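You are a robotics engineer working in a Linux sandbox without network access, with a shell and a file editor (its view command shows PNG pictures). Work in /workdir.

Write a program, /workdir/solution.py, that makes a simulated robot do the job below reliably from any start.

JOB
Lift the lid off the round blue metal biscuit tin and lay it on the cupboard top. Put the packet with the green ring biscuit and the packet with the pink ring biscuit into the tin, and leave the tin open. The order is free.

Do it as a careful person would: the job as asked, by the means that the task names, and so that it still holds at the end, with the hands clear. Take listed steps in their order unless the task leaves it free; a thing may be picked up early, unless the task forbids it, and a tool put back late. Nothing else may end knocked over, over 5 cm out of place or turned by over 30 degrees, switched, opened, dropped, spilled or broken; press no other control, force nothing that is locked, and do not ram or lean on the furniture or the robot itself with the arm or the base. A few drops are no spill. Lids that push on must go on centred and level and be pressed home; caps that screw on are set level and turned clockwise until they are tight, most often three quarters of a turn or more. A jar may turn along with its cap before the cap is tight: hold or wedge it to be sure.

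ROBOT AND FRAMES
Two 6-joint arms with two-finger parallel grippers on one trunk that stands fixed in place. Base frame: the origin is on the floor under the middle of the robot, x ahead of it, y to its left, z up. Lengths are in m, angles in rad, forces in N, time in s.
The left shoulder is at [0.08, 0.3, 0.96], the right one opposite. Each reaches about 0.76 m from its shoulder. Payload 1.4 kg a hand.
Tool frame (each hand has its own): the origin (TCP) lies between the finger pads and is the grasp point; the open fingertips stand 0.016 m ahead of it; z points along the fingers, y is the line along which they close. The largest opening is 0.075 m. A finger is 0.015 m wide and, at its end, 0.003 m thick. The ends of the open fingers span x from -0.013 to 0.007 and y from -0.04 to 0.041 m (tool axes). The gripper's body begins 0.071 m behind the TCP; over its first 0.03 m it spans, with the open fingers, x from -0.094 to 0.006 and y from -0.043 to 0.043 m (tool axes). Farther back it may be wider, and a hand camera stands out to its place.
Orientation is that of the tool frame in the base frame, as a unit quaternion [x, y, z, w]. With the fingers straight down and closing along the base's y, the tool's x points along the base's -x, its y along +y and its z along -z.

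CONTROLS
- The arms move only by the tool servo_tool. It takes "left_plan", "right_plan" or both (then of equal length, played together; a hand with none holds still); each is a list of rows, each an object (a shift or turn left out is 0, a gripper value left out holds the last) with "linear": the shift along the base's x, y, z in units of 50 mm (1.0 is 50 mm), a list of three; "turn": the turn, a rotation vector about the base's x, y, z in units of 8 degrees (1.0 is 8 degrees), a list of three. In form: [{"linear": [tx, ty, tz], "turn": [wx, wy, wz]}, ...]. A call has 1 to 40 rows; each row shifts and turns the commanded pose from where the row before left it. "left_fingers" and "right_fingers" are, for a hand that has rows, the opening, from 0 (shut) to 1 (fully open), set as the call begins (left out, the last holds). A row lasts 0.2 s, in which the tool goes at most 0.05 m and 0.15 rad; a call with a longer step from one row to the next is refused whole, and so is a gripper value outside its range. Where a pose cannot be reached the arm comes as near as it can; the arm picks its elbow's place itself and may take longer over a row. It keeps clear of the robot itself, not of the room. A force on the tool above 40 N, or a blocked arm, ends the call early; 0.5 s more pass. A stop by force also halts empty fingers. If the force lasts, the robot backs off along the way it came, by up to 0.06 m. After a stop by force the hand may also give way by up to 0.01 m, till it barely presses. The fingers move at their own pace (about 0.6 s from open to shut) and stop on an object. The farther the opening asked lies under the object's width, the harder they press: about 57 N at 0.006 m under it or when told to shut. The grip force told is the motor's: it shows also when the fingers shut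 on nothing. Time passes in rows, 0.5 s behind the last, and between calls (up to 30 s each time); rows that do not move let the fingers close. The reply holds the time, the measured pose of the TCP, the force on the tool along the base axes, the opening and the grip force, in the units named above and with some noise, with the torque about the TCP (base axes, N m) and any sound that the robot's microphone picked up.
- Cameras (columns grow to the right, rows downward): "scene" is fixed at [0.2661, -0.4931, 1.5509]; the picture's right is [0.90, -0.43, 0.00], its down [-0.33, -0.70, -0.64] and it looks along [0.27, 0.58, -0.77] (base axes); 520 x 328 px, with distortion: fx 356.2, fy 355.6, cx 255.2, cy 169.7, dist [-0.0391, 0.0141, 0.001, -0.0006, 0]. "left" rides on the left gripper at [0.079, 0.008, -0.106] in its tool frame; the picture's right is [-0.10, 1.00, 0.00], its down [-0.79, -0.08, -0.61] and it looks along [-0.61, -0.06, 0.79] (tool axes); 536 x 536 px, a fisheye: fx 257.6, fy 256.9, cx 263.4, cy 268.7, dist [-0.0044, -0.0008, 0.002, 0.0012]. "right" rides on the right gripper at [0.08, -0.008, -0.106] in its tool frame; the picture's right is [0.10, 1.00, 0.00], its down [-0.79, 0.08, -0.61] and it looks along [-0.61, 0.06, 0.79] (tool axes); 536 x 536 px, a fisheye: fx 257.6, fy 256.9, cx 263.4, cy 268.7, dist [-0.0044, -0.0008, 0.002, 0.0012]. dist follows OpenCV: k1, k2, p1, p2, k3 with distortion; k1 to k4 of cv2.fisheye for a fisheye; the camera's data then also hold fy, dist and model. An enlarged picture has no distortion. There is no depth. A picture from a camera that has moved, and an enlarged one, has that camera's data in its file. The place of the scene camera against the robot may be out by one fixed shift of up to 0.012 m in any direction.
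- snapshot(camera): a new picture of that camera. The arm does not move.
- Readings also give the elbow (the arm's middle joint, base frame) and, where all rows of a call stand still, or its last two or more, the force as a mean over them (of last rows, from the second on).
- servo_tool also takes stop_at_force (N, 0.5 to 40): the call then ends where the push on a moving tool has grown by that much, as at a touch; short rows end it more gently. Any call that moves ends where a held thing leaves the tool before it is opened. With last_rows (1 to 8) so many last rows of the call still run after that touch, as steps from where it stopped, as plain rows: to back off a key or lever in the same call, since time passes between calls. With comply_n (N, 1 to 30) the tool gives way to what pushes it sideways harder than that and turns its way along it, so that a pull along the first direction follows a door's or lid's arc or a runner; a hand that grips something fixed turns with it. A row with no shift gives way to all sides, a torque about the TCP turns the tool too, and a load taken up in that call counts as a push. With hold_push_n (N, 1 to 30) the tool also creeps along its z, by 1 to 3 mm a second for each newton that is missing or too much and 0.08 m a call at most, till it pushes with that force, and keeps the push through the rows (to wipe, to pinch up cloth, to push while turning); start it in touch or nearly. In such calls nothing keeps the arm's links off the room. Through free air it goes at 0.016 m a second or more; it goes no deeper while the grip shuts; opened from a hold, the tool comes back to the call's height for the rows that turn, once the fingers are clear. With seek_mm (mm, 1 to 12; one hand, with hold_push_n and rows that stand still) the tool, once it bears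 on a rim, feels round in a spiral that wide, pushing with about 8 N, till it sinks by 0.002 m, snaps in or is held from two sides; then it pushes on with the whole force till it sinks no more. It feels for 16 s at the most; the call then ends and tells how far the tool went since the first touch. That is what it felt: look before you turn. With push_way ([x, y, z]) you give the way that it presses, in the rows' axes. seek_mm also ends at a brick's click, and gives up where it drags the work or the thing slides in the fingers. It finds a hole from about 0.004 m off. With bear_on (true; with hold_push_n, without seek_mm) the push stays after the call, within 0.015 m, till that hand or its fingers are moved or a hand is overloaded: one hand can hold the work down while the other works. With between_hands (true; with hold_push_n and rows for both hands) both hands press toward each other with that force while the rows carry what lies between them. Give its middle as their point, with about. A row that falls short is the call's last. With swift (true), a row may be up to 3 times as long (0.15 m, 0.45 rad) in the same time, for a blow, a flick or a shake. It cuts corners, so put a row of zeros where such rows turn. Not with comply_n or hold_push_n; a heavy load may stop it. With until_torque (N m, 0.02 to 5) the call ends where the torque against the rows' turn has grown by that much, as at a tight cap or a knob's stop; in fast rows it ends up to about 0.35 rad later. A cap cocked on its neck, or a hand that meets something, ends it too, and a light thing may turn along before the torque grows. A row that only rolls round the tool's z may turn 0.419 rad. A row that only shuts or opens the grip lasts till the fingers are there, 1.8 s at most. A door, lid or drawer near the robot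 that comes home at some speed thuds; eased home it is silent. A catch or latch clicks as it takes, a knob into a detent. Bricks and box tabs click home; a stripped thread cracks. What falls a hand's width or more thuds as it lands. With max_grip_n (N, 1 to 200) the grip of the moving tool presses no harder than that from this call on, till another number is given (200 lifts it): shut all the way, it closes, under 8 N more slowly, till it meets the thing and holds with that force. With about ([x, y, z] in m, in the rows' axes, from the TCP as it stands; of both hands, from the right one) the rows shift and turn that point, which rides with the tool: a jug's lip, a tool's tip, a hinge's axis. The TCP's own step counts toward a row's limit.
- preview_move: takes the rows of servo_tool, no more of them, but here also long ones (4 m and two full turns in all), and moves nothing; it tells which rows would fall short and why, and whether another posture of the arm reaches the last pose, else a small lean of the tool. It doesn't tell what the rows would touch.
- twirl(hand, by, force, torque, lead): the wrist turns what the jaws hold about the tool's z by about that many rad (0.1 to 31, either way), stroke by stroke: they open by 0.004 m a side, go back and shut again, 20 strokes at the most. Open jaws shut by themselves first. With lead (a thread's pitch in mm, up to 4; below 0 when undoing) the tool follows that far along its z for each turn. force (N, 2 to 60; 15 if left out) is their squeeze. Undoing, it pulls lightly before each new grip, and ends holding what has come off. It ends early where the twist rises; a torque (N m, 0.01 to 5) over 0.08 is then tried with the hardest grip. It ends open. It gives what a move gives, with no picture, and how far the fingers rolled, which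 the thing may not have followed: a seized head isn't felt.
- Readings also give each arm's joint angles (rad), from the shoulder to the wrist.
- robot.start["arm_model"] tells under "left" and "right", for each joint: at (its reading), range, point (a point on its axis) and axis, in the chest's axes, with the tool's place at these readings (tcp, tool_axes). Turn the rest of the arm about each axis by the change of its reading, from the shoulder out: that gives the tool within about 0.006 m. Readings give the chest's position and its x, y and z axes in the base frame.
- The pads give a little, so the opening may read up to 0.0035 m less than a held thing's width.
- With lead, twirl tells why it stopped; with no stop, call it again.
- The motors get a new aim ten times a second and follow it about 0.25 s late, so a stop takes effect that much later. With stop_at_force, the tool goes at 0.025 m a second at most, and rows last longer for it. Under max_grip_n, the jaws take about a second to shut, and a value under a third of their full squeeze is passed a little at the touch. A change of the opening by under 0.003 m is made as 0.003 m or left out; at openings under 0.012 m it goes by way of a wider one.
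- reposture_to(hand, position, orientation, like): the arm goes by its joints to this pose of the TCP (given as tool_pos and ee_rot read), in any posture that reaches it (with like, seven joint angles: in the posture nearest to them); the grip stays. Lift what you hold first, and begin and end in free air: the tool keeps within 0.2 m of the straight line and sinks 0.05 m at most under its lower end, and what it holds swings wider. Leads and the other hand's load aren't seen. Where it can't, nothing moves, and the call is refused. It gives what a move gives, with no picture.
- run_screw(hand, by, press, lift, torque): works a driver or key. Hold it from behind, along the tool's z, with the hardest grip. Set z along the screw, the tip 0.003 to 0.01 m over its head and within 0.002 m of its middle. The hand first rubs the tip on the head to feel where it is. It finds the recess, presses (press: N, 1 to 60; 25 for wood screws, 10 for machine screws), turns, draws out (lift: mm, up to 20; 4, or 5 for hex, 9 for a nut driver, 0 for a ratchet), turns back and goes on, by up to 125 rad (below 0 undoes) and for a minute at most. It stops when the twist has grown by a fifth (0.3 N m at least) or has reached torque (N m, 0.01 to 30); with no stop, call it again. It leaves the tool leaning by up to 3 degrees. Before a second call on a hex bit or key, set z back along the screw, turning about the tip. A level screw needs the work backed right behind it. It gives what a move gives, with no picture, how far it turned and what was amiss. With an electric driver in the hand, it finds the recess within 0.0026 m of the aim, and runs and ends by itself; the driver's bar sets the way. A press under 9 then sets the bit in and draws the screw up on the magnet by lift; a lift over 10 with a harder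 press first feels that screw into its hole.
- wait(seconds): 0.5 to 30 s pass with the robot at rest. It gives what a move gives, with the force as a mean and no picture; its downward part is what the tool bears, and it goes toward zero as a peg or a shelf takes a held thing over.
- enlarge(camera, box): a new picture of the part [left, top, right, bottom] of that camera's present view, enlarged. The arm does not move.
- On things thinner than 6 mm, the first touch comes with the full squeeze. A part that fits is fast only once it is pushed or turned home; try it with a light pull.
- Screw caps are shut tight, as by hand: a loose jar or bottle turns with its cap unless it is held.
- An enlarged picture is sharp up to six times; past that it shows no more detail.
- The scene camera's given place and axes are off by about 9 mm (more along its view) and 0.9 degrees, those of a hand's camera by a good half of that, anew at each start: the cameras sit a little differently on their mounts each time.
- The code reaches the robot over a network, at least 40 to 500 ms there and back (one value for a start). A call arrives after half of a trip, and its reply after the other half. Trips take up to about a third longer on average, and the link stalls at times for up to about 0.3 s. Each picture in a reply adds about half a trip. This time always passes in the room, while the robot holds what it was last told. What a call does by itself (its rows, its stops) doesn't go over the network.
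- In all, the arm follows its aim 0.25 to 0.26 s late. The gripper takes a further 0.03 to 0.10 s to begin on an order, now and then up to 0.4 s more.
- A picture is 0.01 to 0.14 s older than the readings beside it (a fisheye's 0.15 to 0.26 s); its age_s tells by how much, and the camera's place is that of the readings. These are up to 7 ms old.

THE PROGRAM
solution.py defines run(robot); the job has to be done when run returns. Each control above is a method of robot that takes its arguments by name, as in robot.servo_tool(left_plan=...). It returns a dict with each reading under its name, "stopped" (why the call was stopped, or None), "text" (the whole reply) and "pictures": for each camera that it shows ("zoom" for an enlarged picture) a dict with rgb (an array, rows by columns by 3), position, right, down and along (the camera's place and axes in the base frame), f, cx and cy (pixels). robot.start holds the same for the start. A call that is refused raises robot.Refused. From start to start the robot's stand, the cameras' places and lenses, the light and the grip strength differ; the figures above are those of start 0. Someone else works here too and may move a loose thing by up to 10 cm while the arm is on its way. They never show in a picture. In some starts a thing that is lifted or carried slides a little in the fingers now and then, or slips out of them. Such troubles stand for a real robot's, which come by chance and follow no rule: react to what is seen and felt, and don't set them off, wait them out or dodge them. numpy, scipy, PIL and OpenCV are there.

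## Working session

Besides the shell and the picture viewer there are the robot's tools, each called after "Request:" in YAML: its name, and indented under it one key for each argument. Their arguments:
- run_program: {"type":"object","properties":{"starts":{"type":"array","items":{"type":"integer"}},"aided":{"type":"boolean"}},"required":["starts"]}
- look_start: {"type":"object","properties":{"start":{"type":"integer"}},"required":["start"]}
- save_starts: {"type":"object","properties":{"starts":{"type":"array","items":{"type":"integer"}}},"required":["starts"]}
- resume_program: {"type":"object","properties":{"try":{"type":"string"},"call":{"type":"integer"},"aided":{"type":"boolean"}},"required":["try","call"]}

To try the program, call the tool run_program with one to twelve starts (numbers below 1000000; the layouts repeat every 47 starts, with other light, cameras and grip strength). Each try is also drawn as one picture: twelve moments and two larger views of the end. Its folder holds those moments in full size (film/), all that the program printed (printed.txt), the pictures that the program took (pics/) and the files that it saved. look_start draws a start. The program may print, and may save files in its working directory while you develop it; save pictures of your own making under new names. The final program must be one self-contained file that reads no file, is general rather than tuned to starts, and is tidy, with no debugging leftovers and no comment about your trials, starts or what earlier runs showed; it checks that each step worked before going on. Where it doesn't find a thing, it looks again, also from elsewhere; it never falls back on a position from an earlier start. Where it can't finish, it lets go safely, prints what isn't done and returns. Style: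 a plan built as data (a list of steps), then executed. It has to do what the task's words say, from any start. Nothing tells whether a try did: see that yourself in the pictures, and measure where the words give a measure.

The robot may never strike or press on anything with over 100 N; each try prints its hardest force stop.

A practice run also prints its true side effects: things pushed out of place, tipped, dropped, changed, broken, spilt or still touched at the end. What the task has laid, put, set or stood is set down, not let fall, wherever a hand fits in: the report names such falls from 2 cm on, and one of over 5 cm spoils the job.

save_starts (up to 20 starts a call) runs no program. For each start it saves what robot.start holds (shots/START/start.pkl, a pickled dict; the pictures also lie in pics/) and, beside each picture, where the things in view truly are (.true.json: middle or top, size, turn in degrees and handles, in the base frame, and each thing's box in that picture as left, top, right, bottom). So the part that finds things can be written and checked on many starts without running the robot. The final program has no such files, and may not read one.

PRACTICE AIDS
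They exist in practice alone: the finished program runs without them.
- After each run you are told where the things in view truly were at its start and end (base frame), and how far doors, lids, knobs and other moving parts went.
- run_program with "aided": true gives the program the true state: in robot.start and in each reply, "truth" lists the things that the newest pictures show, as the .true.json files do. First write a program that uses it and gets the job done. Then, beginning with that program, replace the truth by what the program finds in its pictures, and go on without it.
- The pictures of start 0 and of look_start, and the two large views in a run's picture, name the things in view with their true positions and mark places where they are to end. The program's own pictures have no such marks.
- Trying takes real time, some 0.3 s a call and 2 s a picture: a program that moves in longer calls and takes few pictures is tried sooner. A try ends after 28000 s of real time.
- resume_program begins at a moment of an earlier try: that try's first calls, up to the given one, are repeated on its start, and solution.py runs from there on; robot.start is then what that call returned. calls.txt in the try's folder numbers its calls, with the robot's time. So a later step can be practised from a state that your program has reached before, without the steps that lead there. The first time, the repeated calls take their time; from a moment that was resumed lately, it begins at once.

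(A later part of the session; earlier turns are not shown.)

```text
rel 80.0 [0.5287, 0.1157, 0.8157] F [-0.9, 0.6, 2.8] w 0.0749 0.1 q [0.375, 0.646, 0.0, 1.751, 0.077, 1.571, 0.0] {}
rel 81.0 [0.5288, 0.1159, 0.8154] F [-3.7, 1.0, 5.9] w 0.0749 0.2 q [0.374, 0.646, 0.0, 1.751, 0.075, 1.571, 0.0] {}
  pic left [('bisc', [0.658, 0.06, 0.842], 0, 12.0), ('samp', [0.532, 0.114, 0.809], 0, 46.0), ('lid', [0.666, 0.311, 0.817], 0, 30.0)]
grip 84.7 [0.532, 0.1171, 0.8146] F [-1.4, 0.3, 2.9] w 0.031 0.9 q [0.374, 0.649, 0.0, 1.758, 0.051, 1.58, -0.005] {}
  pic left [('bisc', [0.658, 0.06, 0.842], 0, 12.0), ('lid', [0.666, 0.311, 0.817], 0, 30.0)]
go 87.2 [0.5225, 0.1177, 0.9171] F [0.6, 0.4, -1.9] w 0.031 0.7 q [0.375, 0.449, 0.0, 1.632, 0.368, 1.569, 0.0] {}
    err mm [ -5.8   2.2 -22.9] deg [ 0.8  2.2 -0.1]
  pic left [('bisc', [0.658, 0.06, 0.842], 0, 12.0), ('lid', [0.666, 0.311, 0.817], 0, 30.0)]
go 89.6 [0.6353, 0.0869, 0.9442] F [-12.3, 4.0, -3.2] w 0.031 0.8 q [0.353, 0.998, 0.0, 0.606, 0.822, 1.564, 0.002] {}
    err mm [-0.5 -3.6 14.2] deg [-0.7 -0.8 -0.4]
  pic left [('bisc', [0.658, 0.06, 0.842], 0, 12.0), ('lid', [0.666, 0.311, 0.817], 0, 30.0)]
go 92.1 [0.6453, 0.0861, 0.8819] F [-13.9, 5.0, -1.5] w 0.031 0.9 q [0.349, 1.065, 0.0, 0.719, 0.663, 1.566, 0.0] {}
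    err mm [ 0.3 -0.7 -0.6] deg [-0.1  0.2 -0.1]
go 94.7 [0.6535, 0.0831, 0.8366] F [-4.5, 2.4, -0.6] w 0.031 1.3 q [0.349, 1.148, 0.0, 0.737, 0.564, 1.567, 0.0] {}
    err mm [-0.8  0.1  1.6] deg [ 0.   0.3 -0.1]
  pic left [('bisc', [0.658, 0.06, 0.842], 0, 12.0), ('lid', [0.666, 0.311, 0.817], 0, 30.0)]
grip 96.9 [0.6535, 0.0814, 0.8371] F [-0.3, -0.7, -0.4] w 0.0602 0.0 q [0.351, 1.147, 0.0, 0.738, 0.562, 1.566, 0.002] {}
go 99.5 [0.6346, 0.0914, 0.9103] F [3.5, -1.8, -1.2] w 0.0602 0.1 q [0.347, 1.012, 0.0, 0.7, 0.752, 1.567, 0.0] {}
    err mm [ -1.2   0.9 -19.7] deg [ 0.3  1.2 -0. ]
go 101.3 [0.5711, 0.098, 1.0588] F [8.5, -1.9, 4.0] w 0.0602 0.1 q [0.38, 0.588, 0.0, 0.911, 0.836, 1.585, 0.0] {}
    err mm [5.9 0.8 8.8] deg [ 0.  -1.4  0.7]
  pic left [('bisc', [0.657, 0.064, 0.842], 0, 10.0), ('lid', [0.666, 0.311, 0.817], 0, 30.0)]
go 103.8 [0.4188, 0.3001, 1.0046] F [6.9, -0.1, 2.7] w 0.0602 0.1 q [-0.002, 0.229, 0.0, 1.463, 1.152, 1.569, -0.002] {}
    err mm [-1.2  0.1  4.6] deg [-0.1  0.1 -0. ]
  pic zoom [('bisc', [0.657, 0.064, 0.842], 0, 10.0), ('lid', [0.666, 0.311, 0.817], 0, 30.0)]

start 4: the program ran to its end; ended at 117 s after 79 calls; force stops 0; side effects: tin was pushed out of place; picture: runs/012_start4/film.png
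truly, at the start (base frame, m): biscuit tin middle [0.68, 0.05, 0.842], turned 0.0 degrees; sample packet middle [0.57, 0.18, 0.809], turned 0.0 degrees; sample packet middle [0.535, 0.09, 0.809], turned 0.0 degrees; four-ring packet middle [0.6, -0.13, 0.807], turned 0.0 degrees; lid middle [0.68, 0.05, 0.888], turned 0.0 degrees
truly, at the end (base frame, m): biscuit tin middle [0.752, 0.023, 0.842], turned -4.0 degrees; sample packet middle [0.708, 0.068, 0.897]; sample packet middle [0.712, 0.003, 0.899]; four-ring packet middle [0.6, -0.13, 0.807], turned 0.0 degrees; lid middle [0.753, 0.023, 0.887], turned -4.0 degrees
truly, parts that move: left stock cupboard door turns from 0 (shut) to 108 (open) degrees: 0 at the start, 0 to 0 on the way, 0 at the end; right stock cupboard door turns from 0 (shut) to 108 (open) degrees: 0 at the start, 0 to 0 on the way, 0 at the end
2], 0, -2.0), ('samp', [0.57, 0.18, 0.809], 0, 0.0), ('lid', [0.724, 0.038, 0.887], 0, -2.0)]
grip 93.4 [0.5701, 0.1836, 0.819] F [-5.7, 0.5, 2.6] w 0.0315 1.5 q [0.229, 0.698, 0.0, 1.646, 0.12, 1.58, -0.01] {'stops so far': 1}
  pic left [('bisc', [0.725, 0.037, 0.842], 0, -2.0), ('lid', [0.724, 0.038, 0.887], 0, -2.0)]
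go 96.3 [0.5612, 0.1817, 0.918] F [-0.9, 0.4, -4.2] w 0.0311 0.3 q [0.229, 0.517, 0.0, 1.527, 0.408, 1.562, -0.003] {'stops so far': 1}
    err mm [ -4.9   0.8 -22. ] deg [ 0.3  2.5 -0.3]
  pic left [('bisc', [0.725, 0.037, 0.842], 0, -2.0), ('lid', [0.724, 0.038, 0.887], 0, -2.0)]
go 100.0 [0.703, 0.0664, 0.9463] F [-13.1, 5.6, -1.2] w 0.0311 0.7 q [0.346, 1.086, 0.0, 0.611, 0.435, 1.564, 0.009] {'stops so far': 1}
    err mm [ 0.4 -1.  16.3] deg [-1.2 -1.5  0. ]
  pic left [('bisc', [0.725, 0.037, 0.842], 0, -2.0), ('lid', [0.724, 0.038, 0.887], 0, -2.0)]
go 103.3 [0.7187, 0.0608, 0.9099] F [-13.4, 5.4, 3.7] w 0.0311 0.9 q [0.347, 1.211, 0.0, 0.522, 0.386, 1.566, 0.0] {'stops so far': 1}
    err mm [ 6.8 -2.9 27.4] deg [-1.  -2.4 -0.3]
go 107.2 [0.7536, 0.0506, 0.9033] F [-6.6, 3.0, 9.7] w 0.0311 0.1 q [0.347, 1.365, 0.0, 0.372, 0.213, 1.58, -0.003] {'stops so far': 1}
    err mm [32.4 -9.4 68.3] deg [ -3.9 -11.7   0.4]
  pic left [('bisc', [0.752, 0.025, 0.842], 0, -4.0), ('lid', [0.753, 0.025, 0.887], 0, -4.0)]
grip 109.4 [0.764, 0.0605, 0.9152] F [-2.7, 1.5, -1.3] w 0.0602 0.0 q [0.332, 1.351, 0.0, 0.403, 0.138, 1.59, 0.002] {'stopped': 'stopped in row 2 (left hand): the arm was blocked (hand on something outside); the commanded pose is now the measured one', 'stops so far': 2, 'stopped in row 2 (left hand)': 'the arm was blocked (hand on something outside); the commanded pose is now the measured one'}
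go 111.6 [0.7015, 0.0708, 0.9122] F [12.6, -4.5, 0.0] w 0.0602 0.1 q [0.342, 1.152, 0.0, 0.572, 0.473, 1.567, 0.002] {'stops so far': 2}
    err mm [ -1.1   3.4 -17.8] deg [0.4 2.  0.2]
go 113.5 [0.6315, 0.0718, 1.0489] F [5.8, -2.5, 0.8] w 0.0602 0.1 q [0.379, 0.867, 0.0, 0.532, 0.831, 1.569, -0.002] {'stops so far': 2}
    err mm [-0.5 -2.  -1.1] deg [ 0.3  0.9 -0.4]
  pic left [('bisc', [0.752, 0.023, 0.842], 0, -4.0), ('lid', [0.753, 0.023, 0.887], 0, -4.0)]
go 116.8 [0.4203, 0.2966, 1.0058] F [7.0, -1.0, 2.5] w 0.0602 0.0 q [0.009, 0.222, 0.0, 1.468, 1.14, 1.571, 0.007] {'stops so far': 2}
    err mm [ 0.3 -3.4  5.8] deg [-0.1 -0.8 -0.2]
  pic zoom [('bisc', [0.752, 0.023, 0.842], 0, -4.0), ('lid', [0.753, 0.023, 0.887], 0, -4.0)]

start 5: the program ran to its end; ended at 105 s after 82 calls; force stops 0; side effects: none; picture: runs/012_start5/film.png
truly, at the start (base frame, m): biscuit tin middle [0.68, 0.0, 0.842], turned 0.0 degrees; sample packet middle [0.57, 0.13, 0.809], turned 0.0 degrees; sample packet middle [0.535, 0.04, 0.809], turned 0.0 degrees; four-ring packet middle [0.6, -0.18, 0.807], turned 0.0 degrees; lid middle [0.68, 0.0, 0.888], turned 0.0 degrees
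truly, at the end (base frame, m): biscuit tin middle [0.658, 0.01, 0.842], turned -1.0 degrees; sample packet middle [0.659, 0.034, 0.817]; sample packet middle [0.634, -0.012, 0.814]; four-ring packet middle [0.6, -0.18, 0.807], turned 0.0 degrees; lid middle [0.663, 0.356, 0.817], turned 33.0 degrees
truly, parts that move: left stock cupboard door turns from 0 (shut) to 108 (open) degrees: 0 at the start, 0 to 0 on the way, 0 at the end; right stock cupboard door turns from 0 (shut) to 108 (open) degrees: 0 at the start, 0 to 0 on the way, 0 at the end
 [ 1.6  0.4 -1.1] deg [ 0.1  0.  -0.2]
rel 79.5 [0.5681, 0.1316, 0.8196] F [-4.1, 1.2, 1.5] w 0.075 0.1 q [0.321, 0.747, 0.0, 1.552, 0.182, 1.571, -0.003] {}
rel 80.5 [0.5689, 0.1312, 0.8154] F [-1.0, -0.3, 1.6] w 0.075 0.1 q [0.321, 0.756, 0.0, 1.553, 0.169, 1.571, -0.003] {}
rel 81.5 [0.5688, 0.1311, 0.8147] F [0.6, 0.3, 5.8] w 0.075 0.1 q [0.321, 0.756, 0.0, 1.557, 0.162, 1.573, -0.002] {}
  pic left [('bisc', [0.661, 0.003, 0.842], 0, -1.0), ('samp', [0.57, 0.13, 0.809], 0, 0.0), ('lid', [0.663, 0.356, 0.817], 0, 33.0)]
grip 85.5 [0.5709, 0.132, 0.8136] F [-1.4, 0.0, 3.3] w 0.0311 1.1 q [0.319, 0.759, 0.0, 1.56, 0.148, 1.574, -0.009] {}
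  pic left [('bisc', [0.661, 0.003, 0.842], 0, -1.0), ('lid', [0.663, 0.356, 0.817], 0, 33.0)]
go 88.0 [0.5603, 0.134, 0.9176] F [0.4, 0.3, -2.3] w 0.0311 0.1 q [0.318, 0.562, 0.0, 1.459, 0.428, 1.564, -0.003] {}
    err mm [ -5.9   2.7 -22.4] deg [ 0.6  2.2 -0.2]
  pic left [('bisc', [0.661, 0.003, 0.842], 0, -1.0), ('lid', [0.663, 0.356, 0.817], 0, 33.0)]
go 90.6 [0.6432, 0.0364, 0.9403] F [-2.4, 1.8, -0.3] w 0.0311 0.8 q [0.424, 1.168, 0.0, 0.326, 0.867, 1.567, 0.003] {}
    err mm [ 2.   1.3 10.3] deg [-0.5 -0.5  0.2]
  pic left [('bisc', [0.661, 0.003, 0.842], 0, -1.0), ('lid', [0.663, 0.356, 0.817], 0, 33.0)]
go 93.4 [0.6515, 0.0299, 0.8896] F [5.6, -2.2, 1.1] w 0.0311 0.6 q [0.428, 1.152, 0.0, 0.564, 0.644, 1.567, 0.002] {}
    err mm [ 1.4 -0.8  7.1] deg [-0.4 -0.5  0. ]
go 96.4 [0.6581, 0.0262, 0.8373] F [-2.5, 0.7, 0.7] w 0.0311 0.9 q [0.431, 1.248, 0.0, 0.576, 0.55, 1.576, 0.0] {}
    err mm [-1.  -0.   2.3] deg [ 0.2 -0.   0.1]
  pic left [('bisc', [0.661, 0.003, 0.842], 0, -1.0), ('lid', [0.663, 0.356, 0.817], 0, 33.0)]
grip 97.8 [0.6595, 0.023, 0.8364] F [0.2, 0.1, 1.0] w 0.06 0.1 q [0.433, 1.244, 0.0, 0.593, 0.524, 1.571, 0.0] {}
go 100.3 [0.6393, 0.0343, 0.9133] F [0.4, -0.2, -0.2] w 0.06 0.0 q [0.429, 1.141, 0.0, 0.469, 0.787, 1.571, -0.003] {}
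    err mm [ -1.9  -0.8 -16.7] deg [ 0.8  1.3 -0.2]
go 102.2 [0.5755, 0.0508, 1.0482] F [0.1, 1.0, -3.2] w 0.06 0.0 q [0.45, 0.778, 0.0, 0.613, 0.976, 1.571, -0.002] {}
    err mm [ 4.2  3.5 -1.8] deg [0.4 0.5 0.4]
  pic left [('bisc', [0.658, 0.01, 0.842], 0, -1.0), ('lid', [0.663, 0.356, 0.817], 0, 33.0)]
go 105.0 [0.419, 0.2981, 1.0116] F [-2.8, 1.0, -2.0] w 0.06 0.0 q [0.007, 0.206, 0.0, 1.464, 1.145, 1.574, 0.005] {}
    err mm [-1.  -1.9 11.6] deg [ 0.1 -1.5  0. ]
  pic zoom [('bisc', [0.658, 0.01, 0.842], 0, -1.0), ('lid', [0.663, 0.356, 0.817], 0, 33.0)]

start 7: the program ran to its end; ended at 139 s after 80 calls; force stops 0; side effects: none; picture: runs/012_start7/film.png
truly, at the start (base frame, m): biscuit tin middle [0.68, 0.05, 0.842], turned 0.0 degrees; sample packet middle [0.57, 0.18, 0.809], turned 0.0 degrees; sample packet middle [0.535, 0.09, 0.809], turned 0.0 degrees; four-ring packet middle [0.6, -0.13, 0.807], turned 0.0 degrees; lid middle [0.68, 0.05, 0.888], turned 0.0 degrees
truly, at the end (base frame, m): biscuit tin middle [0.71, 0.038, 0.842], turned 0.0 degrees; sample packet middle [0.655, 0.087, 0.897]; sample packet middle [0.697, -0.017, 0.898]; four-ring packet middle [0.6, -0.13, 0.807], turned 0.0 degrees; lid middle [0.71, 0.038, 0.887], turned 0.0 degrees
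truly, parts that move: left stock cupboard door turns from 0 (shut) to 108 (open) degrees: 0 at the start, 0 to 0 on the way, 0 at the end; right stock cupboard door turns from 0 (shut) to 108 (open) degrees: 0 at the start, 0 to 0 on the way, 0 at the end
', [0.659, 0.06, 0.842], 0, 1.0), ('samp', [0.57, 0.18, 0.809], 0, 0.0), ('lid', [0.659, 0.06, 0.887], 0, 1.0)]
grip 112.9 [0.5694, 0.1794, 0.817] F [-2.0, 0.4, 2.7] w 0.0307 0.4 q [0.229, 0.703, 0.0, 1.648, 0.112, 1.559, -0.002] {'stops so far': 1}
  pic left [('bisc', [0.659, 0.06, 0.842], 0, 1.0), ('lid', [0.659, 0.06, 0.887], 0, 1.0)]
go 116.4 [0.5605, 0.1836, 0.9165] F [-0.7, -1.6, -2.5] w 0.0307 0.2 q [0.229, 0.517, 0.0, 1.529, 0.408, 1.571, -0.002] {'stops so far': 1}
    err mm [ -5.6   2.7 -23.5] deg [0.6 2.7 0.1]
  pic left [('bisc', [0.659, 0.06, 0.842], 0, 1.0), ('lid', [0.659, 0.06, 0.887], 0, 1.0)]
go 119.9 [0.6402, 0.0923, 0.9436] F [10.0, -3.2, 1.8] w 0.0307 0.4 q [0.346, 0.995, 0.0, 0.625, 0.792, 1.578, -0.003] {'stops so far': 1}
    err mm [ 3.5  1.8 13.6] deg [-0.3 -1.8  0.3]
  pic left [('bisc', [0.659, 0.06, 0.842], 0, 1.0), ('lid', [0.659, 0.06, 0.887], 0, 1.0)]
go 123.3 [0.6438, 0.0885, 0.91] F [-8.8, 3.9, 6.4] w 0.0306 0.1 q [0.349, 1.019, 0.0, 0.703, 0.702, 1.574, -0.003] {'stops so far': 1}
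    err mm [-2.2  1.8 27.5] deg [-0.2 -1.1  0.1]
go 127.5 [0.6901, 0.0709, 0.9012] F [-9.2, 4.1, 12.8] w 0.0306 0.0 q [0.349, 1.117, 0.0, 0.658, 0.466, 1.569, 0.002] {'stops so far': 1}
    err mm [ 34.8 -12.1  66.2] deg [ -4.1 -10.9   0.2]
  pic left [('bisc', [0.707, 0.04, 0.842], 0, 0.0), ('lid', [0.707, 0.04, 0.887], 0, 0.0)]
grip 130.3 [0.7029, 0.0636, 0.9093] F [-0.2, 0.6, 0.4] w 0.0595 0.1 q [0.349, 1.131, 0.0, 0.649, 0.386, 1.559, 0.017] {'stopped': 'stopped in row 2 (left hand): the arm was blocked (hand on something outside); the commanded pose is now the measured one', 'stops so far': 2, 'stopped in row 2 (left hand)': 'the arm was blocked (hand on something outside); the commanded pose is now the measured one'}
go 132.8 [0.6337, 0.0914, 0.9162] F [10.8, -4.0, 1.9] w 0.0595 0.0 q [0.349, 1.031, 0.0, 0.635, 0.808, 1.571, 0.0] {'stops so far': 2}
    err mm [ -3.    0.9 -13.8] deg [0.6 1.6 0. ]
go 134.8 [0.5694, 0.0993, 1.0526] F [7.5, -2.0, 2.3] w 0.0595 0.0 q [0.375, 0.588, 0.0, 0.927, 0.838, 1.569, -0.002] {'stops so far': 2}
    err mm [3.2 2.1 2.6] deg [-0.1 -0.2  0.2]
  pic left [('bisc', [0.71, 0.038, 0.842], 0, 0.0), ('lid', [0.71, 0.038, 0.887], 0, 0.0)]
go 138.3 [0.4192, 0.2973, 1.0024] F [7.7, -1.2, 3.0] w 0.0595 0.0 q [0.009, 0.227, 0.0, 1.473, 1.14, 1.573, -0.003] {'stops so far': 2}
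    err mm [-0.8 -2.7  2.4] deg [ 0.1 -0.1 -0.7]
  pic zoom [('bisc', [0.71, 0.038, 0.842], 0, 0.0), ('lid', [0.71, 0.038, 0.887], 0, 0.0)]

start 8: the program ran to its end; ended at 106 s after 71 calls; force stops 0; side effects: tin was pushed out of place; sample packet is still touched; picture: runs/012_start8/film.png
truly, at the start (base frame, m): biscuit tin middle [0.68, 0.0, 0.842], turned 0.0 degrees; sample packet middle [0.57, 0.13, 0.809], turned 0.0 degrees; sample packet middle [0.535, 0.04, 0.809], turned 0.0 degrees; four-ring packet middle [0.6, -0.18, 0.807], turned 0.0 degrees; lid middle [0.68, 0.0, 0.888], turned 0.0 degrees
truly, at the end (base frame, m): biscuit tin middle [0.726, -0.02, 0.842], turned -3.0 degrees; sample packet middle [0.711, 0.015, 0.939]; sample packet middle [0.702, -0.031, 0.904]; lid middle [0.726, -0.02, 0.887], turned -3.0 degrees; four-ring packet middle [0.6, -0.18, 0.807], turned 0.0 degrees
truly, parts that move: left stock cupboard door turns from 0 (shut) to 108 (open) degrees: 0 at the start, 0 to 0 on the way, 0 at the end; right stock cupboard door turns from 0 (shut) to 108 (open) degrees: 0 at the start, 0 to 0 on the way, 0 at the end
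1.  2. -0.]
go 82.2 [0.5888, 0.0413, 1.0471] F [-7.0, 3.7, -5.1] w 0.0598 0.0 q [0.454, 0.845, 0.0, 0.518, 0.969, 1.567, -0.003] {'stops so far': 1}
    err mm [ 1.8 -4.2 -2.9] deg [ 0.2  0.5 -0.5]
  pic left [('bisc', [0.726, -0.02, 0.842], 0, -3.0), ('samp', [0.57, 0.13, 0.809], 0, 0.0), ('lid', [0.726, -0.02, 0.887], 0, -3.0)]
go 84.5 [0.5693, 0.1307, 0.9655] F [7.7, -2.6, 2.6] w 0.0749 0.1 q [0.323, 0.602, 0.0, 1.196, 0.672, 1.576, 0.0] {'stops so far': 1}
    err mm [-0.7  0.7  5.5] deg [-0.  -0.6  0.2]
  pic left [('bisc', [0.726, -0.02, 0.842], 0, -3.0), ('samp', [0.57, 0.13, 0.809], 0, 0.0), ('lid', [0.726, -0.02, 0.887], 0, -3.0)]
go 87.0 [0.5679, 0.1314, 0.8833] F [-0.9, 0.4, 0.7] w 0.0749 0.0 q [0.319, 0.634, 0.0, 1.48, 0.342, 1.571, 0.002] {'stops so far': 1}
    err mm [ 1.7  0.1 13.3] deg [-0.5 -1.2  0.2]
  pic left [('bisc', [0.726, -0.02, 0.842], 0, -3.0), ('samp', [0.57, 0.13, 0.809], 0, 0.0), ('lid', [0.726, -0.02, 0.887], 0, -3.0)]
go 90.6 [0.5655, 0.1324, 0.8234] F [-0.8, -0.2, 1.2] w 0.0749 0.0 q [0.319, 0.731, 0.0, 1.559, 0.194, 1.569, -0.002] {'stops so far': 1}
    err mm [-0.7  1.1 -1.6] deg [ 0.1  0.2 -0. ]
rel 91.9 [0.5669, 0.1318, 0.8208] F [0.0, -0.5, 1.7] w 0.0749 0.0 q [0.319, 0.738, 0.0, 1.56, 0.178, 1.569, -0.002] {'stops so far': 1}
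rel 93.1 [0.5661, 0.1318, 0.8192] F [-1.4, -0.4, 4.4] w 0.0745 0.0 q [0.321, 0.738, 0.0, 1.567, 0.171, 1.571, -0.002] {'stops so far': 1}
rel 94.3 [0.566, 0.131, 0.8186] F [-5.1, 1.1, 7.1] w 0.0745 0.1 q [0.323, 0.74, 0.0, 1.567, 0.169, 1.571, -0.002] {'stops so far': 1}
  pic left [('bisc', [0.726, -0.02, 0.842], 0, -3.0), ('samp', [0.57, 0.13, 0.809], 0, 0.0), ('lid', [0.726, -0.02, 0.887], 0, -3.0)]
grip 98.8 [0.5703, 0.1344, 0.8179] F [-5.8, 1.3, 4.6] w 0.031 0.6 q [0.318, 0.744, 0.0, 1.571, 0.147, 1.581, -0.009] {'stops so far': 1}
  pic left [('bisc', [0.726, -0.02, 0.842], 0, -3.0), ('lid', [0.726, -0.02, 0.887], 0, -3.0)]
go 101.9 [0.5607, 0.134, 0.9155] F [3.6, -2.0, -2.4] w 0.031 0.9 q [0.318, 0.571, 0.0, 1.45, 0.435, 1.564, -0.002] {'stops so far': 1}
    err mm [ -5.5   2.7 -24.5] deg [ 0.5  2.7 -0.1]
  pic left [('bisc', [0.726, -0.02, 0.842], 0, -3.0), ('lid', [0.726, -0.02, 0.887], 0, -3.0)]
go 105.9 [0.7057, 0.0128, 0.9459] F [7.3, -3.6, 1.3] w 0.031 0.8 q [0.417, 1.087, 0.0, 0.714, 0.194, 1.566, 0.005] {'stops so far': 1}
    err mm [-0.1  0.9 15.9] deg [-1.  -1.2  0.1]
  pic left [('bisc', [0.726, -0.02, 0.842], 0, -3.0), ('lid', [0.726, -0.02, 0.887], 0, -3.0)]
TIN FAR/MOVED

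start 9: the program ran to its end; ended at 104 s after 78 calls; force stops 0; side effects: tin was pushed out of place; picture: runs/012_start9/film.png
truly, at the start (base frame, m): biscuit tin middle [0.68, -0.05, 0.842], turned 0.0 degrees; sample packet middle [0.57, 0.08, 0.809], turned 0.0 degrees; sample packet middle [0.535, -0.01, 0.809], turned 0.0 degrees; four-ring packet middle [0.6, -0.23, 0.807], turned 0.0 degrees; lid middle [0.68, -0.05, 0.888], turned 0.0 degrees
truly, at the end (base frame, m): biscuit tin middle [0.64, 0.103, 0.842], turned 12.0 degrees; sample packet middle [0.633, 0.119, 0.82]; sample packet middle [0.618, 0.078, 0.814]; four-ring packet middle [0.6, -0.23, 0.807], turned 0.0 degrees; lid middle [0.654, 0.305, 0.817], turned 30.0 degrees
truly, parts that move: left stock cupboard door turns from 0 (shut) to 108 (open) degrees: 0 at the start, 0 to 0 on the way, 0 at the end; right stock cupboard door turns from 0 (shut) to 108 (open) degrees: 0 at the start, 0 to 0 on the way, 0 at the end
}
    err mm [ 0.2 -2.1 -0.3] deg [-0.  -0.2 -0.1]
rel 79.1 [0.5123, 0.1322, 0.8204] F [0.4, 1.4, 2.4] w 0.0747 0.0 q [0.356, 0.571, 0.0, 1.857, 0.047, 1.573, 0.002] {}
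rel 80.1 [0.5124, 0.132, 0.8183] F [0.6, 0.2, 4.0] w 0.0747 0.1 q [0.358, 0.576, 0.0, 1.861, 0.037, 1.576, 0.002] {}
rel 81.2 [0.5125, 0.1321, 0.8179] F [-1.1, 2.3, 6.1] w 0.0747 0.1 q [0.358, 0.576, 0.0, 1.861, 0.035, 1.578, 0.002] {}
  pic left [('bisc', [0.641, 0.101, 0.842], 0, 12.0), ('samp', [0.516, 0.133, 0.809], 0, 73.0), ('lid', [0.654, 0.305, 0.817], 0, 30.0)]
grip 85.0 [0.5166, 0.1315, 0.8176] F [-4.6, 1.8, 3.8] w 0.0312 2.1 q [0.356, 0.581, 0.0, 1.864, 0.009, 1.576, 0.0] {}
  pic left [('bisc', [0.641, 0.101, 0.842], 0, 12.0), ('lid', [0.654, 0.305, 0.817], 0, 30.0)]
go 87.7 [0.5032, 0.1359, 0.9184] F [3.5, -2.2, -0.8] w 0.031 0.5 q [0.353, 0.361, 0.0, 1.752, 0.34, 1.567, 0.002] {}
    err mm [ -9.    1.5 -21.6] deg [ 0.7  2.5 -0.1]
  pic left [('bisc', [0.641, 0.101, 0.842], 0, 12.0), ('lid', [0.654, 0.305, 0.817], 0, 30.0)]
go 90.2 [0.6171, 0.1283, 0.9424] F [-10.9, 2.9, -2.4] w 0.031 0.9 q [0.298, 0.782, 0.0, 1.009, 0.634, 1.567, -0.002] {}
    err mm [-0.1 -2.  12.4] deg [-0.4 -1.  -0.4]
  pic left [('bisc', [0.641, 0.101, 0.842], 0, 12.0), ('lid', [0.654, 0.305, 0.817], 0, 30.0)]
go 92.8 [0.6286, 0.1264, 0.8862] F [-4.2, 0.6, 1.4] w 0.031 1.3 q [0.297, 0.873, 0.0, 1.065, 0.499, 1.571, 0.0] {}
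    err mm [ 1.9 -0.6  3.7] deg [-0.2 -0.3  0. ]
go 95.7 [0.6374, 0.1243, 0.8355] F [-7.7, 2.0, 1.7] w 0.031 0.2 q [0.295, 0.969, 0.0, 1.091, 0.382, 1.573, 0.0] {}
    err mm [1.3 0.5 0.5] deg [ 0.  -0.1  0. ]
  pic left [('bisc', [0.641, 0.101, 0.842], 0, 12.0), ('lid', [0.654, 0.305, 0.817], 0, 30.0)]
grip 97.1 [0.637, 0.124, 0.8337] F [-5.4, 1.9, 0.4] w 0.06 0.1 q [0.295, 0.976, 0.0, 1.086, 0.386, 1.569, 0.0] {}
go 99.8 [0.6149, 0.1309, 0.9092] F [2.4, -0.2, -1.1] w 0.06 0.1 q [0.295, 0.827, 0.0, 1.037, 0.611, 1.569, 0.0] {}
    err mm [ -2.3   0.6 -20.8] deg [ 0.4  1.8 -0.1]
go 101.6 [0.5532, 0.1339, 1.0548] F [4.4, -1.2, 0.0] w 0.06 0.1 q [0.326, 0.447, 0.0, 1.138, 0.763, 1.578, -0.002] {}
    err mm [6.8 0.5 4.8] deg [ 0.1 -0.6  0.4]
  pic left [('bisc', [0.64, 0.103, 0.842], 0, 12.0), ('lid', [0.654, 0.305, 0.817], 0, 30.0)]
go 104.1 [0.4177, 0.2994, 1.0077] F [3.3, -0.9, 1.5] w 0.06 0.1 q [0.003, 0.213, 0.0, 1.471, 1.145, 1.573, 0.0] {}
    err mm [-2.3 -0.6  7.7] deg [ 0.1 -0.8 -0.2]
  pic zoom [('bisc', [0.64, 0.103, 0.842], 0, 12.0), ('lid', [0.654, 0.305, 0.817], 0, 30.0)]

start 11: the program ran to its end; ended at 127 s after 81 calls; force stops 0; side effects: none; picture: runs/012_start11/film.png
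truly, at the start (base frame, m): biscuit tin middle [0.68, 0.0, 0.842], turned 0.0 degrees; sample packet middle [0.57, 0.13, 0.809], turned 0.0 degrees; sample packet middle [0.535, 0.04, 0.809], turned 0.0 degrees; four-ring packet middle [0.6, -0.18, 0.807], turned 0.0 degrees; lid middle [0.68, 0.0, 0.888], turned 0.0 degrees
truly, at the end (base frame, m): biscuit tin middle [0.661, 0.017, 0.842], turned -2.0 degrees; sample packet middle [0.666, 0.028, 0.815]; sample packet middle [0.631, -0.018, 0.814]; four-ring packet middle [0.6, -0.18, 0.807], turned 0.0 degrees; lid middle [0.662, 0.361, 0.817], turned 33.0 degrees
truly, parts that move: left stock cupboard door turns from 0 (shut) to 108 (open) degrees: 0 at the start, 0 to 0 on the way, 0 at the end; right stock cupboard door turns from 0 (shut) to 108 (open) degrees: 0 at the start, 0 to 0 on the way, 0 at the end
 1.2 -0.7 -0.8] deg [-0.1 -0.2  0. ]
rel 96.3 [0.5663, 0.131, 0.8196] F [-2.0, 0.6, 2.0] w 0.0749 0.0 q [0.323, 0.74, 0.0, 1.562, 0.176, 1.571, 0.002] {}
rel 97.5 [0.5665, 0.1308, 0.8182] F [-1.6, -0.2, 4.2] w 0.0749 0.1 q [0.323, 0.742, 0.0, 1.566, 0.169, 1.571, 0.002] {}
rel 98.8 [0.5664, 0.1304, 0.8178] F [-2.2, 0.7, 6.8] w 0.0749 0.0 q [0.323, 0.744, 0.0, 1.566, 0.166, 1.573, 0.002] {}
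  pic left [('bisc', [0.664, 0.008, 0.842], 0, -1.0), ('samp', [0.57, 0.13, 0.809], 0, 0.0), ('lid', [0.662, 0.361, 0.817], 0, 33.0)]
grip 103.0 [0.5706, 0.1323, 0.8169] F [-1.6, 0.1, 5.7] w 0.031 0.3 q [0.321, 0.747, 0.0, 1.574, 0.134, 1.583, -0.003] {}
  pic left [('bisc', [0.664, 0.008, 0.842], 0, -1.0), ('lid', [0.662, 0.361, 0.817], 0, 33.0)]
go 106.1 [0.5596, 0.1332, 0.9149] F [-0.5, 0.6, -2.8] w 0.031 0.8 q [0.321, 0.569, 0.0, 1.456, 0.431, 1.567, 0.0] {}
    err mm [ -6.6   1.9 -25.1] deg [ 0.7  2.7 -0.1]
  pic left [('bisc', [0.664, 0.008, 0.842], 0, -1.0), ('lid', [0.662, 0.361, 0.817], 0, 33.0)]
go 109.2 [0.6469, 0.0402, 0.9456] F [-5.6, 3.0, 0.1] w 0.031 0.7 q [0.414, 1.166, 0.0, 0.318, 0.866, 1.562, 0.005] {}
    err mm [ 3.   0.3 15.6] deg [-1.1 -1.1  0.2]
  pic left [('bisc', [0.664, 0.008, 0.842], 0, -1.0), ('lid', [0.662, 0.361, 0.817], 0, 33.0)]
go 112.5 [0.6522, 0.0346, 0.8851] F [-5.1, 3.1, 0.5] w 0.031 0.3 q [0.421, 1.152, 0.0, 0.576, 0.641, 1.571, 0.002] {}
    err mm [-0.7 -1.   2.6] deg [-0.1 -0.2 -0.1]
go 115.7 [0.6624, 0.0298, 0.8343] F [-14.5, 6.8, 0.8] w 0.031 1.1 q [0.422, 1.283, 0.0, 0.517, 0.576, 1.573, 0.0] {}
    err mm [ 0.5 -1.4 -0.7] deg [ 0.   0.  -0.1]
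  pic left [('bisc', [0.664, 0.008, 0.842], 0, -1.0), ('lid', [0.662, 0.361, 0.817], 0, 33.0)]
grip 118.5 [0.6624, 0.0282, 0.8362] F [-4.3, 1.8, -0.2] w 0.06 0.0 q [0.422, 1.283, 0.0, 0.51, 0.579, 1.569, 0.002] {}
go 121.4 [0.6399, 0.0398, 0.9096] F [13.7, -6.6, 0.1] w 0.06 0.0 q [0.421, 1.121, 0.0, 0.522, 0.761, 1.569, 0.0] {}
    err mm [ -4.   -0.1 -20.4] deg [ 0.7  1.5 -0.2]
go 123.5 [0.5776, 0.0524, 1.059] F [1.2, 0.8, -0.5] w 0.06 0.0 q [0.45, 0.791, 0.0, 0.553, 1.002, 1.583, -0.003] {}
    err mm [3.6 0.9 9. ] deg [ 0.3 -0.7  0.3]
  pic left [('bisc', [0.661, 0.017, 0.842], 0, -2.0), ('lid', [0.662, 0.361, 0.817], 0, 33.0)]
go 126.7 [0.4217, 0.3015, 1.0022] F [6.1, 0.3, 1.9] w 0.06 0.1 q [-0.005, 0.227, 0.0, 1.477, 1.126, 1.567, -0.003] {}
    err mm [1.7 1.5 2.2] deg [-0.2 -0.6  0.1]
  pic zoom [('bisc', [0.661, 0.017, 0.842], 0, -2.0), ('lid', [0.662, 0.361, 0.817], 0, 33.0)]

start 14: the program ran to its end; ended at 122 s after 82 calls; force stops 0; side effects: none; picture: runs/012_start14/film.png
truly, at the start (base frame, m): biscuit tin middle [0.68, 0.0, 0.842], turned 0.0 degrees; sample packet middle [0.57, 0.13, 0.809], turned 0.0 degrees; sample packet middle [0.535, 0.04, 0.809], turned 0.0 degrees; four-ring packet middle [0.6, -0.18, 0.807], turned 0.0 degrees; lid middle [0.68, 0.0, 0.888], turned 0.0 degrees
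truly, at the end (base frame, m): biscuit tin middle [0.716, -0.018, 0.842], turned 3.0 degrees; sample packet middle [0.738, 0.017, 0.9]; sample packet middle [0.704, -0.053, 0.9]; four-ring packet middle [0.6, -0.18, 0.807], turned 0.0 degrees; lid middle [0.716, -0.018, 0.888], turned 3.0 degrees
truly, parts that move: left stock cupboard door turns from 0 (shut) to 108 (open) degrees: 0 at the start, 0 to 0 on the way, 0 at the end; right stock cupboard door turns from 0 (shut) to 108 (open) degrees: 0 at the start, 0 to 0 on the way, 0 at the end
42], 0, 4.0), ('samp', [0.57, 0.13, 0.809], 0, 0.0), ('lid', [0.703, -0.001, 0.888], 0, 4.0)]
grip 97.5 [0.572, 0.1323, 0.8164] F [-3.1, 0.5, 4.3] w 0.0314 0.7 q [0.319, 0.754, 0.0, 1.562, 0.145, 1.581, -0.003] {'stops so far': 1}
  pic left [('bisc', [0.703, -0.001, 0.842], 0, 4.0), ('lid', [0.703, -0.001, 0.888], 0, 4.0)]
go 100.5 [0.5589, 0.1323, 0.9142] F [6.2, -1.8, -0.4] w 0.0314 0.1 q [0.323, 0.576, 0.0, 1.443, 0.447, 1.567, 0.003] {'stops so far': 1}
    err mm [ -7.3   1.  -25.8] deg [ 0.8  3.2 -0.1]
  pic left [('bisc', [0.703, -0.001, 0.842], 0, 4.0), ('lid', [0.703, -0.001, 0.888], 0, 4.0)]
go 103.8 [0.6819, 0.0325, 0.9452] F [-16.2, 6.5, -2.2] w 0.0311 0.1 q [0.405, 1.051, 0.0, 0.67, 0.431, 1.564, 0.0] {'stops so far': 1}
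    err mm [-0.6  1.8 15.2] deg [-0.9 -1.4 -0.1]
  pic left [('bisc', [0.703, -0.001, 0.842], 0, 4.0), ('lid', [0.703, -0.001, 0.888], 0, 4.0)]
go 107.1 [0.6968, 0.0227, 0.9074] F [-14.0, 7.2, 3.0] w 0.0311 0.4 q [0.41, 1.183, 0.0, 0.567, 0.389, 1.567, 0.002] {'stops so far': 1}
    err mm [ 5.2 -3.7 24.9] deg [-1.  -2.1 -0.2]
go 111.3 [0.7356, 0.0139, 0.9092] F [3.9, -1.5, 1.0] w 0.0311 0.5 q [0.407, 1.306, 0.0, 0.469, 0.176, 1.595, -0.012] {'stopped': 'stopped in row 15 (left hand): the arm was blocked (hand on something outside); the commanded pose is now the measured one', 'stops so far': 2, 'stopped in row 15 (left hand)': 'the arm was blocked (hand on something outside); the commanded pose is now the measured one'}
    err mm [35.  -8.3 74.2] deg [ -4.1 -12.6   0.9]
  pic left [('bisc', [0.719, -0.01, 0.842], 0, 3.0), ('lid', [0.719, -0.01, 0.888], 0, 3.0)]
grip 113.4 [0.7357, 0.0196, 0.9069] F [-3.9, 2.7, 0.2] w 0.0599 0.1 q [0.401, 1.306, 0.0, 0.464, 0.195, 1.6, -0.012] {'stops so far': 2}
go 115.4 [0.677, 0.0271, 0.9118] F [-6.2, 3.8, -2.4] w 0.0603 0.1 q [0.415, 1.119, 0.0, 0.625, 0.473, 1.564, 0.0] {'stops so far': 2}
    err mm [ -5.5  -3.6 -18.2] deg [ 0.5  1.9 -0.6]
go 117.6 [0.614, 0.0386, 1.0553] F [8.0, -3.2, 2.4] w 0.0603 0.0 q [0.44, 0.841, 0.0, 0.562, 0.82, 1.566, 0.002] {'stops so far': 2}
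    err mm [ 1.6 -2.8  5.3] deg [-0.5 -0.4 -0.3]
  pic left [('bisc', [0.716, -0.018, 0.842], 0, 3.0), ('lid', [0.716, -0.018, 0.888], 0, 3.0)]
go 121.1 [0.4245, 0.2982, 1.0054] F [4.7, 0.9, 3.2] w 0.0603 0.0 q [0.003, 0.239, 0.0, 1.449, 1.145, 1.569, 0.003] {'stops so far': 2}
    err mm [ 4.5 -1.8  5.4] deg [-0.2 -0.6 -0. ]
  pic zoom [('bisc', [0.716, -0.018, 0.842], 0, 3.0), ('lid', [0.716, -0.018, 0.888], 0, 3.0)]

start 16: the program ran to its end; ended at 124 s after 81 calls; force stops 0; side effects: none; picture: runs/012_start16/film.png
truly, at the start (base frame, m): biscuit tin middle [0.68, 0.05, 0.842], turned 0.0 degrees; sample packet middle [0.57, 0.18, 0.809], turned 0.0 degrees; sample packet middle [0.535, 0.09, 0.809], turned 0.0 degrees; four-ring packet middle [0.6, -0.13, 0.807], turned 0.0 degrees; lid middle [0.68, 0.05, 0.888], turned 0.0 degrees
truly, at the end (base frame, m): biscuit tin middle [0.724, 0.027, 0.842], turned 4.0 degrees; sample packet middle [0.702, 0.068, 0.898]; sample packet middle [0.676, 0.007, 0.898]; four-ring packet middle [0.6, -0.13, 0.807], turned 0.0 degrees; lid middle [0.723, 0.027, 0.887], turned 4.0 degrees
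truly, parts that move: left stock cupboard door turns from 0 (shut) to 108 (open) degrees: 0 at the start, 0 to 0 on the way, 0 at the end; right stock cupboard door turns from 0 (shut) to 108 (open) degrees: 0 at the start, 0 to 0 on the way, 0 at the end
 0.035, 0.842], 0, 3.0), ('samp', [0.57, 0.18, 0.809], 0, 0.0), ('lid', [0.721, 0.036, 0.887], 0, 3.0)]
grip 99.6 [0.5713, 0.1845, 0.8181] F [-1.1, -0.3, 4.7] w 0.0314 1.2 q [0.227, 0.7, 0.0, 1.653, 0.105, 1.587, -0.007] {'stops so far': 1}
  pic left [('bisc', [0.722, 0.035, 0.842], 0, 3.0), ('lid', [0.721, 0.036, 0.887], 0, 3.0)]
go 102.6 [0.56, 0.1805, 0.9139] F [1.0, -1.3, -1.9] w 0.0314 0.4 q [0.232, 0.52, 0.0, 1.538, 0.396, 1.564, 0.005] {'stops so far': 1}
    err mm [ -6.1  -0.4 -26.1] deg [ 0.1  2.7 -0.1]
  pic left [('bisc', [0.722, 0.035, 0.842], 0, 3.0), ('lid', [0.721, 0.036, 0.887], 0, 3.0)]
go 106.4 [0.7008, 0.0667, 0.9464] F [-13.4, 4.0, -1.9] w 0.0314 0.8 q [0.347, 1.061, 0.0, 0.66, 0.41, 1.56, 0.002] {'stops so far': 1}
    err mm [ 1.1  1.2 16.4] deg [-1.  -1.6 -0. ]
  pic left [('bisc', [0.722, 0.035, 0.842], 0, 3.0), ('lid', [0.721, 0.036, 0.887], 0, 3.0)]
go 109.6 [0.7121, 0.0615, 0.9072] F [-13.7, 6.8, 2.8] w 0.0313 0.6 q [0.351, 1.159, 0.0, 0.625, 0.346, 1.569, -0.003] {'stops so far': 1}
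    err mm [ 3.1 -0.2 24.7] deg [-0.6 -1.9 -0.2]
go 113.5 [0.7503, 0.0542, 0.9015] F [-10.7, 5.0, 8.5] w 0.0312 0.0 q [0.346, 1.304, 0.0, 0.496, 0.159, 1.588, -0.003] {'stops so far': 1}
    err mm [32.  -3.8 66.5] deg [ -3.4 -11.3   1.1]
  pic left [('bisc', [0.725, 0.033, 0.842], 0, 3.0), ('lid', [0.725, 0.034, 0.887], 0, 3.0)]
grip 115.8 [0.7575, 0.062, 0.9111] F [6.7, -1.5, 0.2] w 0.0602 0.0 q [0.335, 1.302, 0.0, 0.487, 0.133, 1.602, -0.003] {'stopped': 'stopped in row 2 (left hand): the arm was blocked (hand on something outside); the commanded pose is now the measured one', 'stops so far': 2, 'stopped in row 2 (left hand)': 'the arm was blocked (hand on something outside); the commanded pose is now the measured one'}
go 118.0 [0.696, 0.0669, 0.9103] F [-7.9, 3.2, -1.6] w 0.0602 0.0 q [0.351, 1.124, 0.0, 0.63, 0.452, 1.569, 0.003] {'stops so far': 2}
    err mm [ -3.7   1.4 -19.7] deg [0.7 2.3 0.1]
go 120.0 [0.6305, 0.0726, 1.0665] F [-7.2, 4.0, -3.3] w 0.0602 0.1 q [0.377, 0.888, 0.0, 0.433, 0.888, 1.56, -0.002] {'stops so far': 2}
    err mm [ 1.3  0.4 16.5] deg [-0.8 -1.2 -0.2]
  pic left [('bisc', [0.724, 0.027, 0.842], 0, 4.0), ('lid', [0.723, 0.027, 0.887], 0, 4.0)]
go 123.4 [0.4243, 0.2971, 0.9927] F [7.5, -1.4, 2.7] w 0.0602 0.1 q [0.005, 0.255, 0.0, 1.477, 1.122, 1.567, 0.0] {'stops so far': 2}
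    err mm [ 4.3 -2.9 -7.3] deg [-0.2  0.6 -0.4]
  pic zoom [('bisc', [0.724, 0.027, 0.842], 0, 4.0), ('lid', [0.723, 0.027, 0.887], 0, 4.0)]
```

```bash
cd /workdir; for s in 1 7 3; do echo == $s; grep -v 'err mm' runs/012_start$s/printed.txt | sed -e "s/, ('samp', [^)]*)//g" -e "s/ q \[[^]]*\]//" | sed -n 6,24p | cut -c1-210; done
```

```text
== 1
  pic left [('bisc', [0.68, 0.05, 0.842], 0, 0.0), ('lid', [0.68, 0.05, 0.888], 0, 0.0)]
go 8.8 [0.6744, 0.0508, 0.9427] F [-16.2, 6.6, -2.1] w 0.053 0.1 {}
  pic left [('bisc', [0.68, 0.05, 0.842], 0, 0.0), ('lid', [0.68, 0.05, 0.888], 0, 0.0)]
go 11.5 [0.6816, 0.0501, 0.9176] F [0.4, 0.1, 1.5] w 0.053 0.1 {}
rel 12.6 [0.6817, 0.0503, 0.9105] F [5.6, -2.6, 1.5] w 0.053 0.0 {}
rel 13.8 [0.6868, 0.0481, 0.9095] F [11.0, -4.1, 2.1] w 0.053 0.1 {}
rel 15.0 [0.6899, 0.0464, 0.909] F [5.8, -2.4, 3.0] w 0.053 0.1 {}
rel 16.1 [0.692, 0.0452, 0.9084] F [4.4, -2.4, 3.7] w 0.053 0.1 {}
rel 17.3 [0.6942, 0.0444, 0.9082] F [3.0, -1.8, 2.7] w 0.053 0.1 {}
rel 18.6 [0.6961, 0.0436, 0.9079] F [6.1, -2.1, 3.5] w 0.053 0.1 {}
  pic left [('bisc', [0.68, 0.05, 0.842], 0, 0.0), ('lid', [0.68, 0.05, 0.888], 0, 0.0)]
grip 20.6 [0.6961, 0.0409, 0.9092] F [2.2, -0.8, 3.4] w 0.0 42.4 {}
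rel 23.5 [0.6805, 0.0489, 0.9382] F [-9.0, 3.3, -1.5] w 0.0 42.6 {}
  pic left [('bisc', [0.676, 0.052, 0.842], 0, 0.0), ('lid', [0.675, 0.052, 0.887], 0, 0.0)]
go 27.2 [0.6595, 0.4097, 0.9384] F [-3.1, -0.5, -2.5] w 0.0 42.5 {}
  pic left [('bisc', [0.676, 0.052, 0.842], 0, 0.0), ('lid', [0.675, 0.052, 0.887], 0, 0.0)]
go 29.8 [0.6628, 0.4114, 0.8837] F [3.1, -0.1, 3.4] w 0.0 42.5 {}
grip 30.8 [0.6628, 0.4114, 0.8837] F [0.1, -0.2, 1.2] w 0.0 42.3 {}
go 33.8 [0.6599, 0.4108, 0.8398] F [-4.2, -0.3, 1.9] w 0.0 42.9 {}
== 7
  pic left [('bisc', [0.68, 0.05, 0.842], 0, 0.0), ('lid', [0.68, 0.05, 0.888], 0, 0.0)]
go 10.4 [0.6766, 0.0508, 0.9448] F [-11.9, 5.5, -2.6] w 0.053 0.1 {}
  pic left [('bisc', [0.68, 0.05, 0.842], 0, 0.0), ('lid', [0.68, 0.05, 0.888], 0, 0.0)]
go 13.5 [0.6807, 0.0499, 0.9094] F [8.5, -2.5, 1.6] w 0.053 0.1 {}
rel 15.0 [0.6841, 0.0489, 0.9077] F [-5.7, 2.6, 0.2] w 0.053 0.1 {}
rel 16.3 [0.6871, 0.0469, 0.9074] F [-5.7, 2.6, 0.3] w 0.053 0.0 {}
rel 17.8 [0.6898, 0.0451, 0.9069] F [-2.4, 1.5, 1.6] w 0.053 0.0 {}
rel 19.2 [0.6927, 0.0463, 0.9073] F [13.1, -5.8, 4.1] w 0.053 0.2 {}
rel 20.6 [0.6943, 0.0445, 0.9065] F [9.1, -3.7, 3.5] w 0.053 0.1 {}
rel 22.0 [0.6958, 0.0437, 0.9063] F [7.2, -3.0, 3.4] w 0.053 0.1 {}
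  pic left [('bisc', [0.68, 0.05, 0.842], 0, 0.0), ('lid', [0.68, 0.05, 0.888], 0, 0.0)]
grip 24.4 [0.6974, 0.0459, 0.9076] F [5.1, -2.6, 3.3] w 0.0 46.2 {}
rel 27.6 [0.6816, 0.052, 0.9361] F [-8.6, 3.8, -0.6] w 0.0 46.5 {}
  pic left [('bisc', [0.675, 0.052, 0.842], 0, 0.0), ('lid', [0.675, 0.052, 0.887], 0, 0.0)]
go 31.7 [0.6578, 0.406, 0.9385] F [-6.7, -1.4, -2.6] w 0.0 46.0 {}
  pic left [('bisc', [0.675, 0.052, 0.842], 0, 0.0), ('lid', [0.675, 0.052, 0.887], 0, 0.0)]
go 34.8 [0.6618, 0.4097, 0.8837] F [5.1, 0.4, 1.4] w 0.0 46.5 {}
grip 36.0 [0.6617, 0.4096, 0.8833] F [0.4, 0.2, 1.7] w 0.0 46.6 {}
go 39.2 [0.6604, 0.4109, 0.8415] F [-1.1, 0.1, 0.9] w 0.0 46.1 {}
== 3
  pic left [('bisc', [0.68, -0.05, 0.842], 0, 0.0), ('lid', [0.68, -0.05, 0.888], 0, 0.0)]
go 7.8 [0.6788, -0.0462, 0.9457] F [7.4, -4.1, 1.5] w 0.0531 0.0 {}
  pic left [('bisc', [0.68, -0.05, 0.842], 0, 0.0), ('lid', [0.68, -0.05, 0.888], 0, 0.0)]
go 10.0 [0.6807, -0.052, 0.9159] F [-8.4, 5.1, 0.6] w 0.0531 0.1 {}
rel 11.0 [0.6807, -0.0523, 0.908] F [4.9, -2.1, 2.5] w 0.0531 0.1 {}
rel 12.0 [0.6807, -0.0519, 0.9037] F [2.0, -1.1, 1.7] w 0.0531 0.1 {}
rel 13.0 [0.6819, -0.0527, 0.9053] F [0.5, -0.5, 2.0] w 0.0531 0.1 {}
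rel 14.0 [0.6821, -0.0531, 0.9018] F [0.3, 0.1, 2.9] w 0.0531 0.0 {}
rel 14.9 [0.6834, -0.0537, 0.9013] F [-1.4, 1.6, 2.6] w 0.0531 0.1 {}
rel 15.9 [0.6853, -0.0543, 0.9011] F [1.4, -0.1, 3.2] w 0.0531 0.0 {}
  pic left [('bisc', [0.68, -0.05, 0.842], 0, 0.0), ('lid', [0.68, -0.05, 0.888], 0, 0.0)]
grip 17.3 [0.6854, -0.0548, 0.901] F [-3.8, 2.4, 2.2] w 0.0195 57.2 {}
rel 20.1 [0.6773, -0.0503, 0.9181] F [-4.8, 3.4, -1.5] w 0.0195 56.6 {'heard': 'pop'}
  pic left [('bisc', [0.671, -0.044, 0.842], 0, 0.0), ('lid', [0.672, -0.044, 0.904], 4, 0.0)]
go 23.4 [0.6598, 0.3075, 0.9442] F [6.3, -0.5, -0.9] w 0.0195 56.5 {}
  pic left [('bisc', [0.654, 0.06, 0.842], 0, 10.0), ('lid', [0.652, 0.311, 0.932], 3, 31.0)]
go 25.8 [0.6579, 0.3083, 0.8842] F [-0.8, 0.6, -1.2] w 0.0195 57.0 {}
grip 27.1 [0.658, 0.3086, 0.8835] F [-5.8, -0.9, -1.4] w 0.0198 14.3 {}
go 29.9 [0.6642, 0.3094, 0.8538] F [-12.1, -1.0, 2.8] w 0.0198 14.4 {}
```

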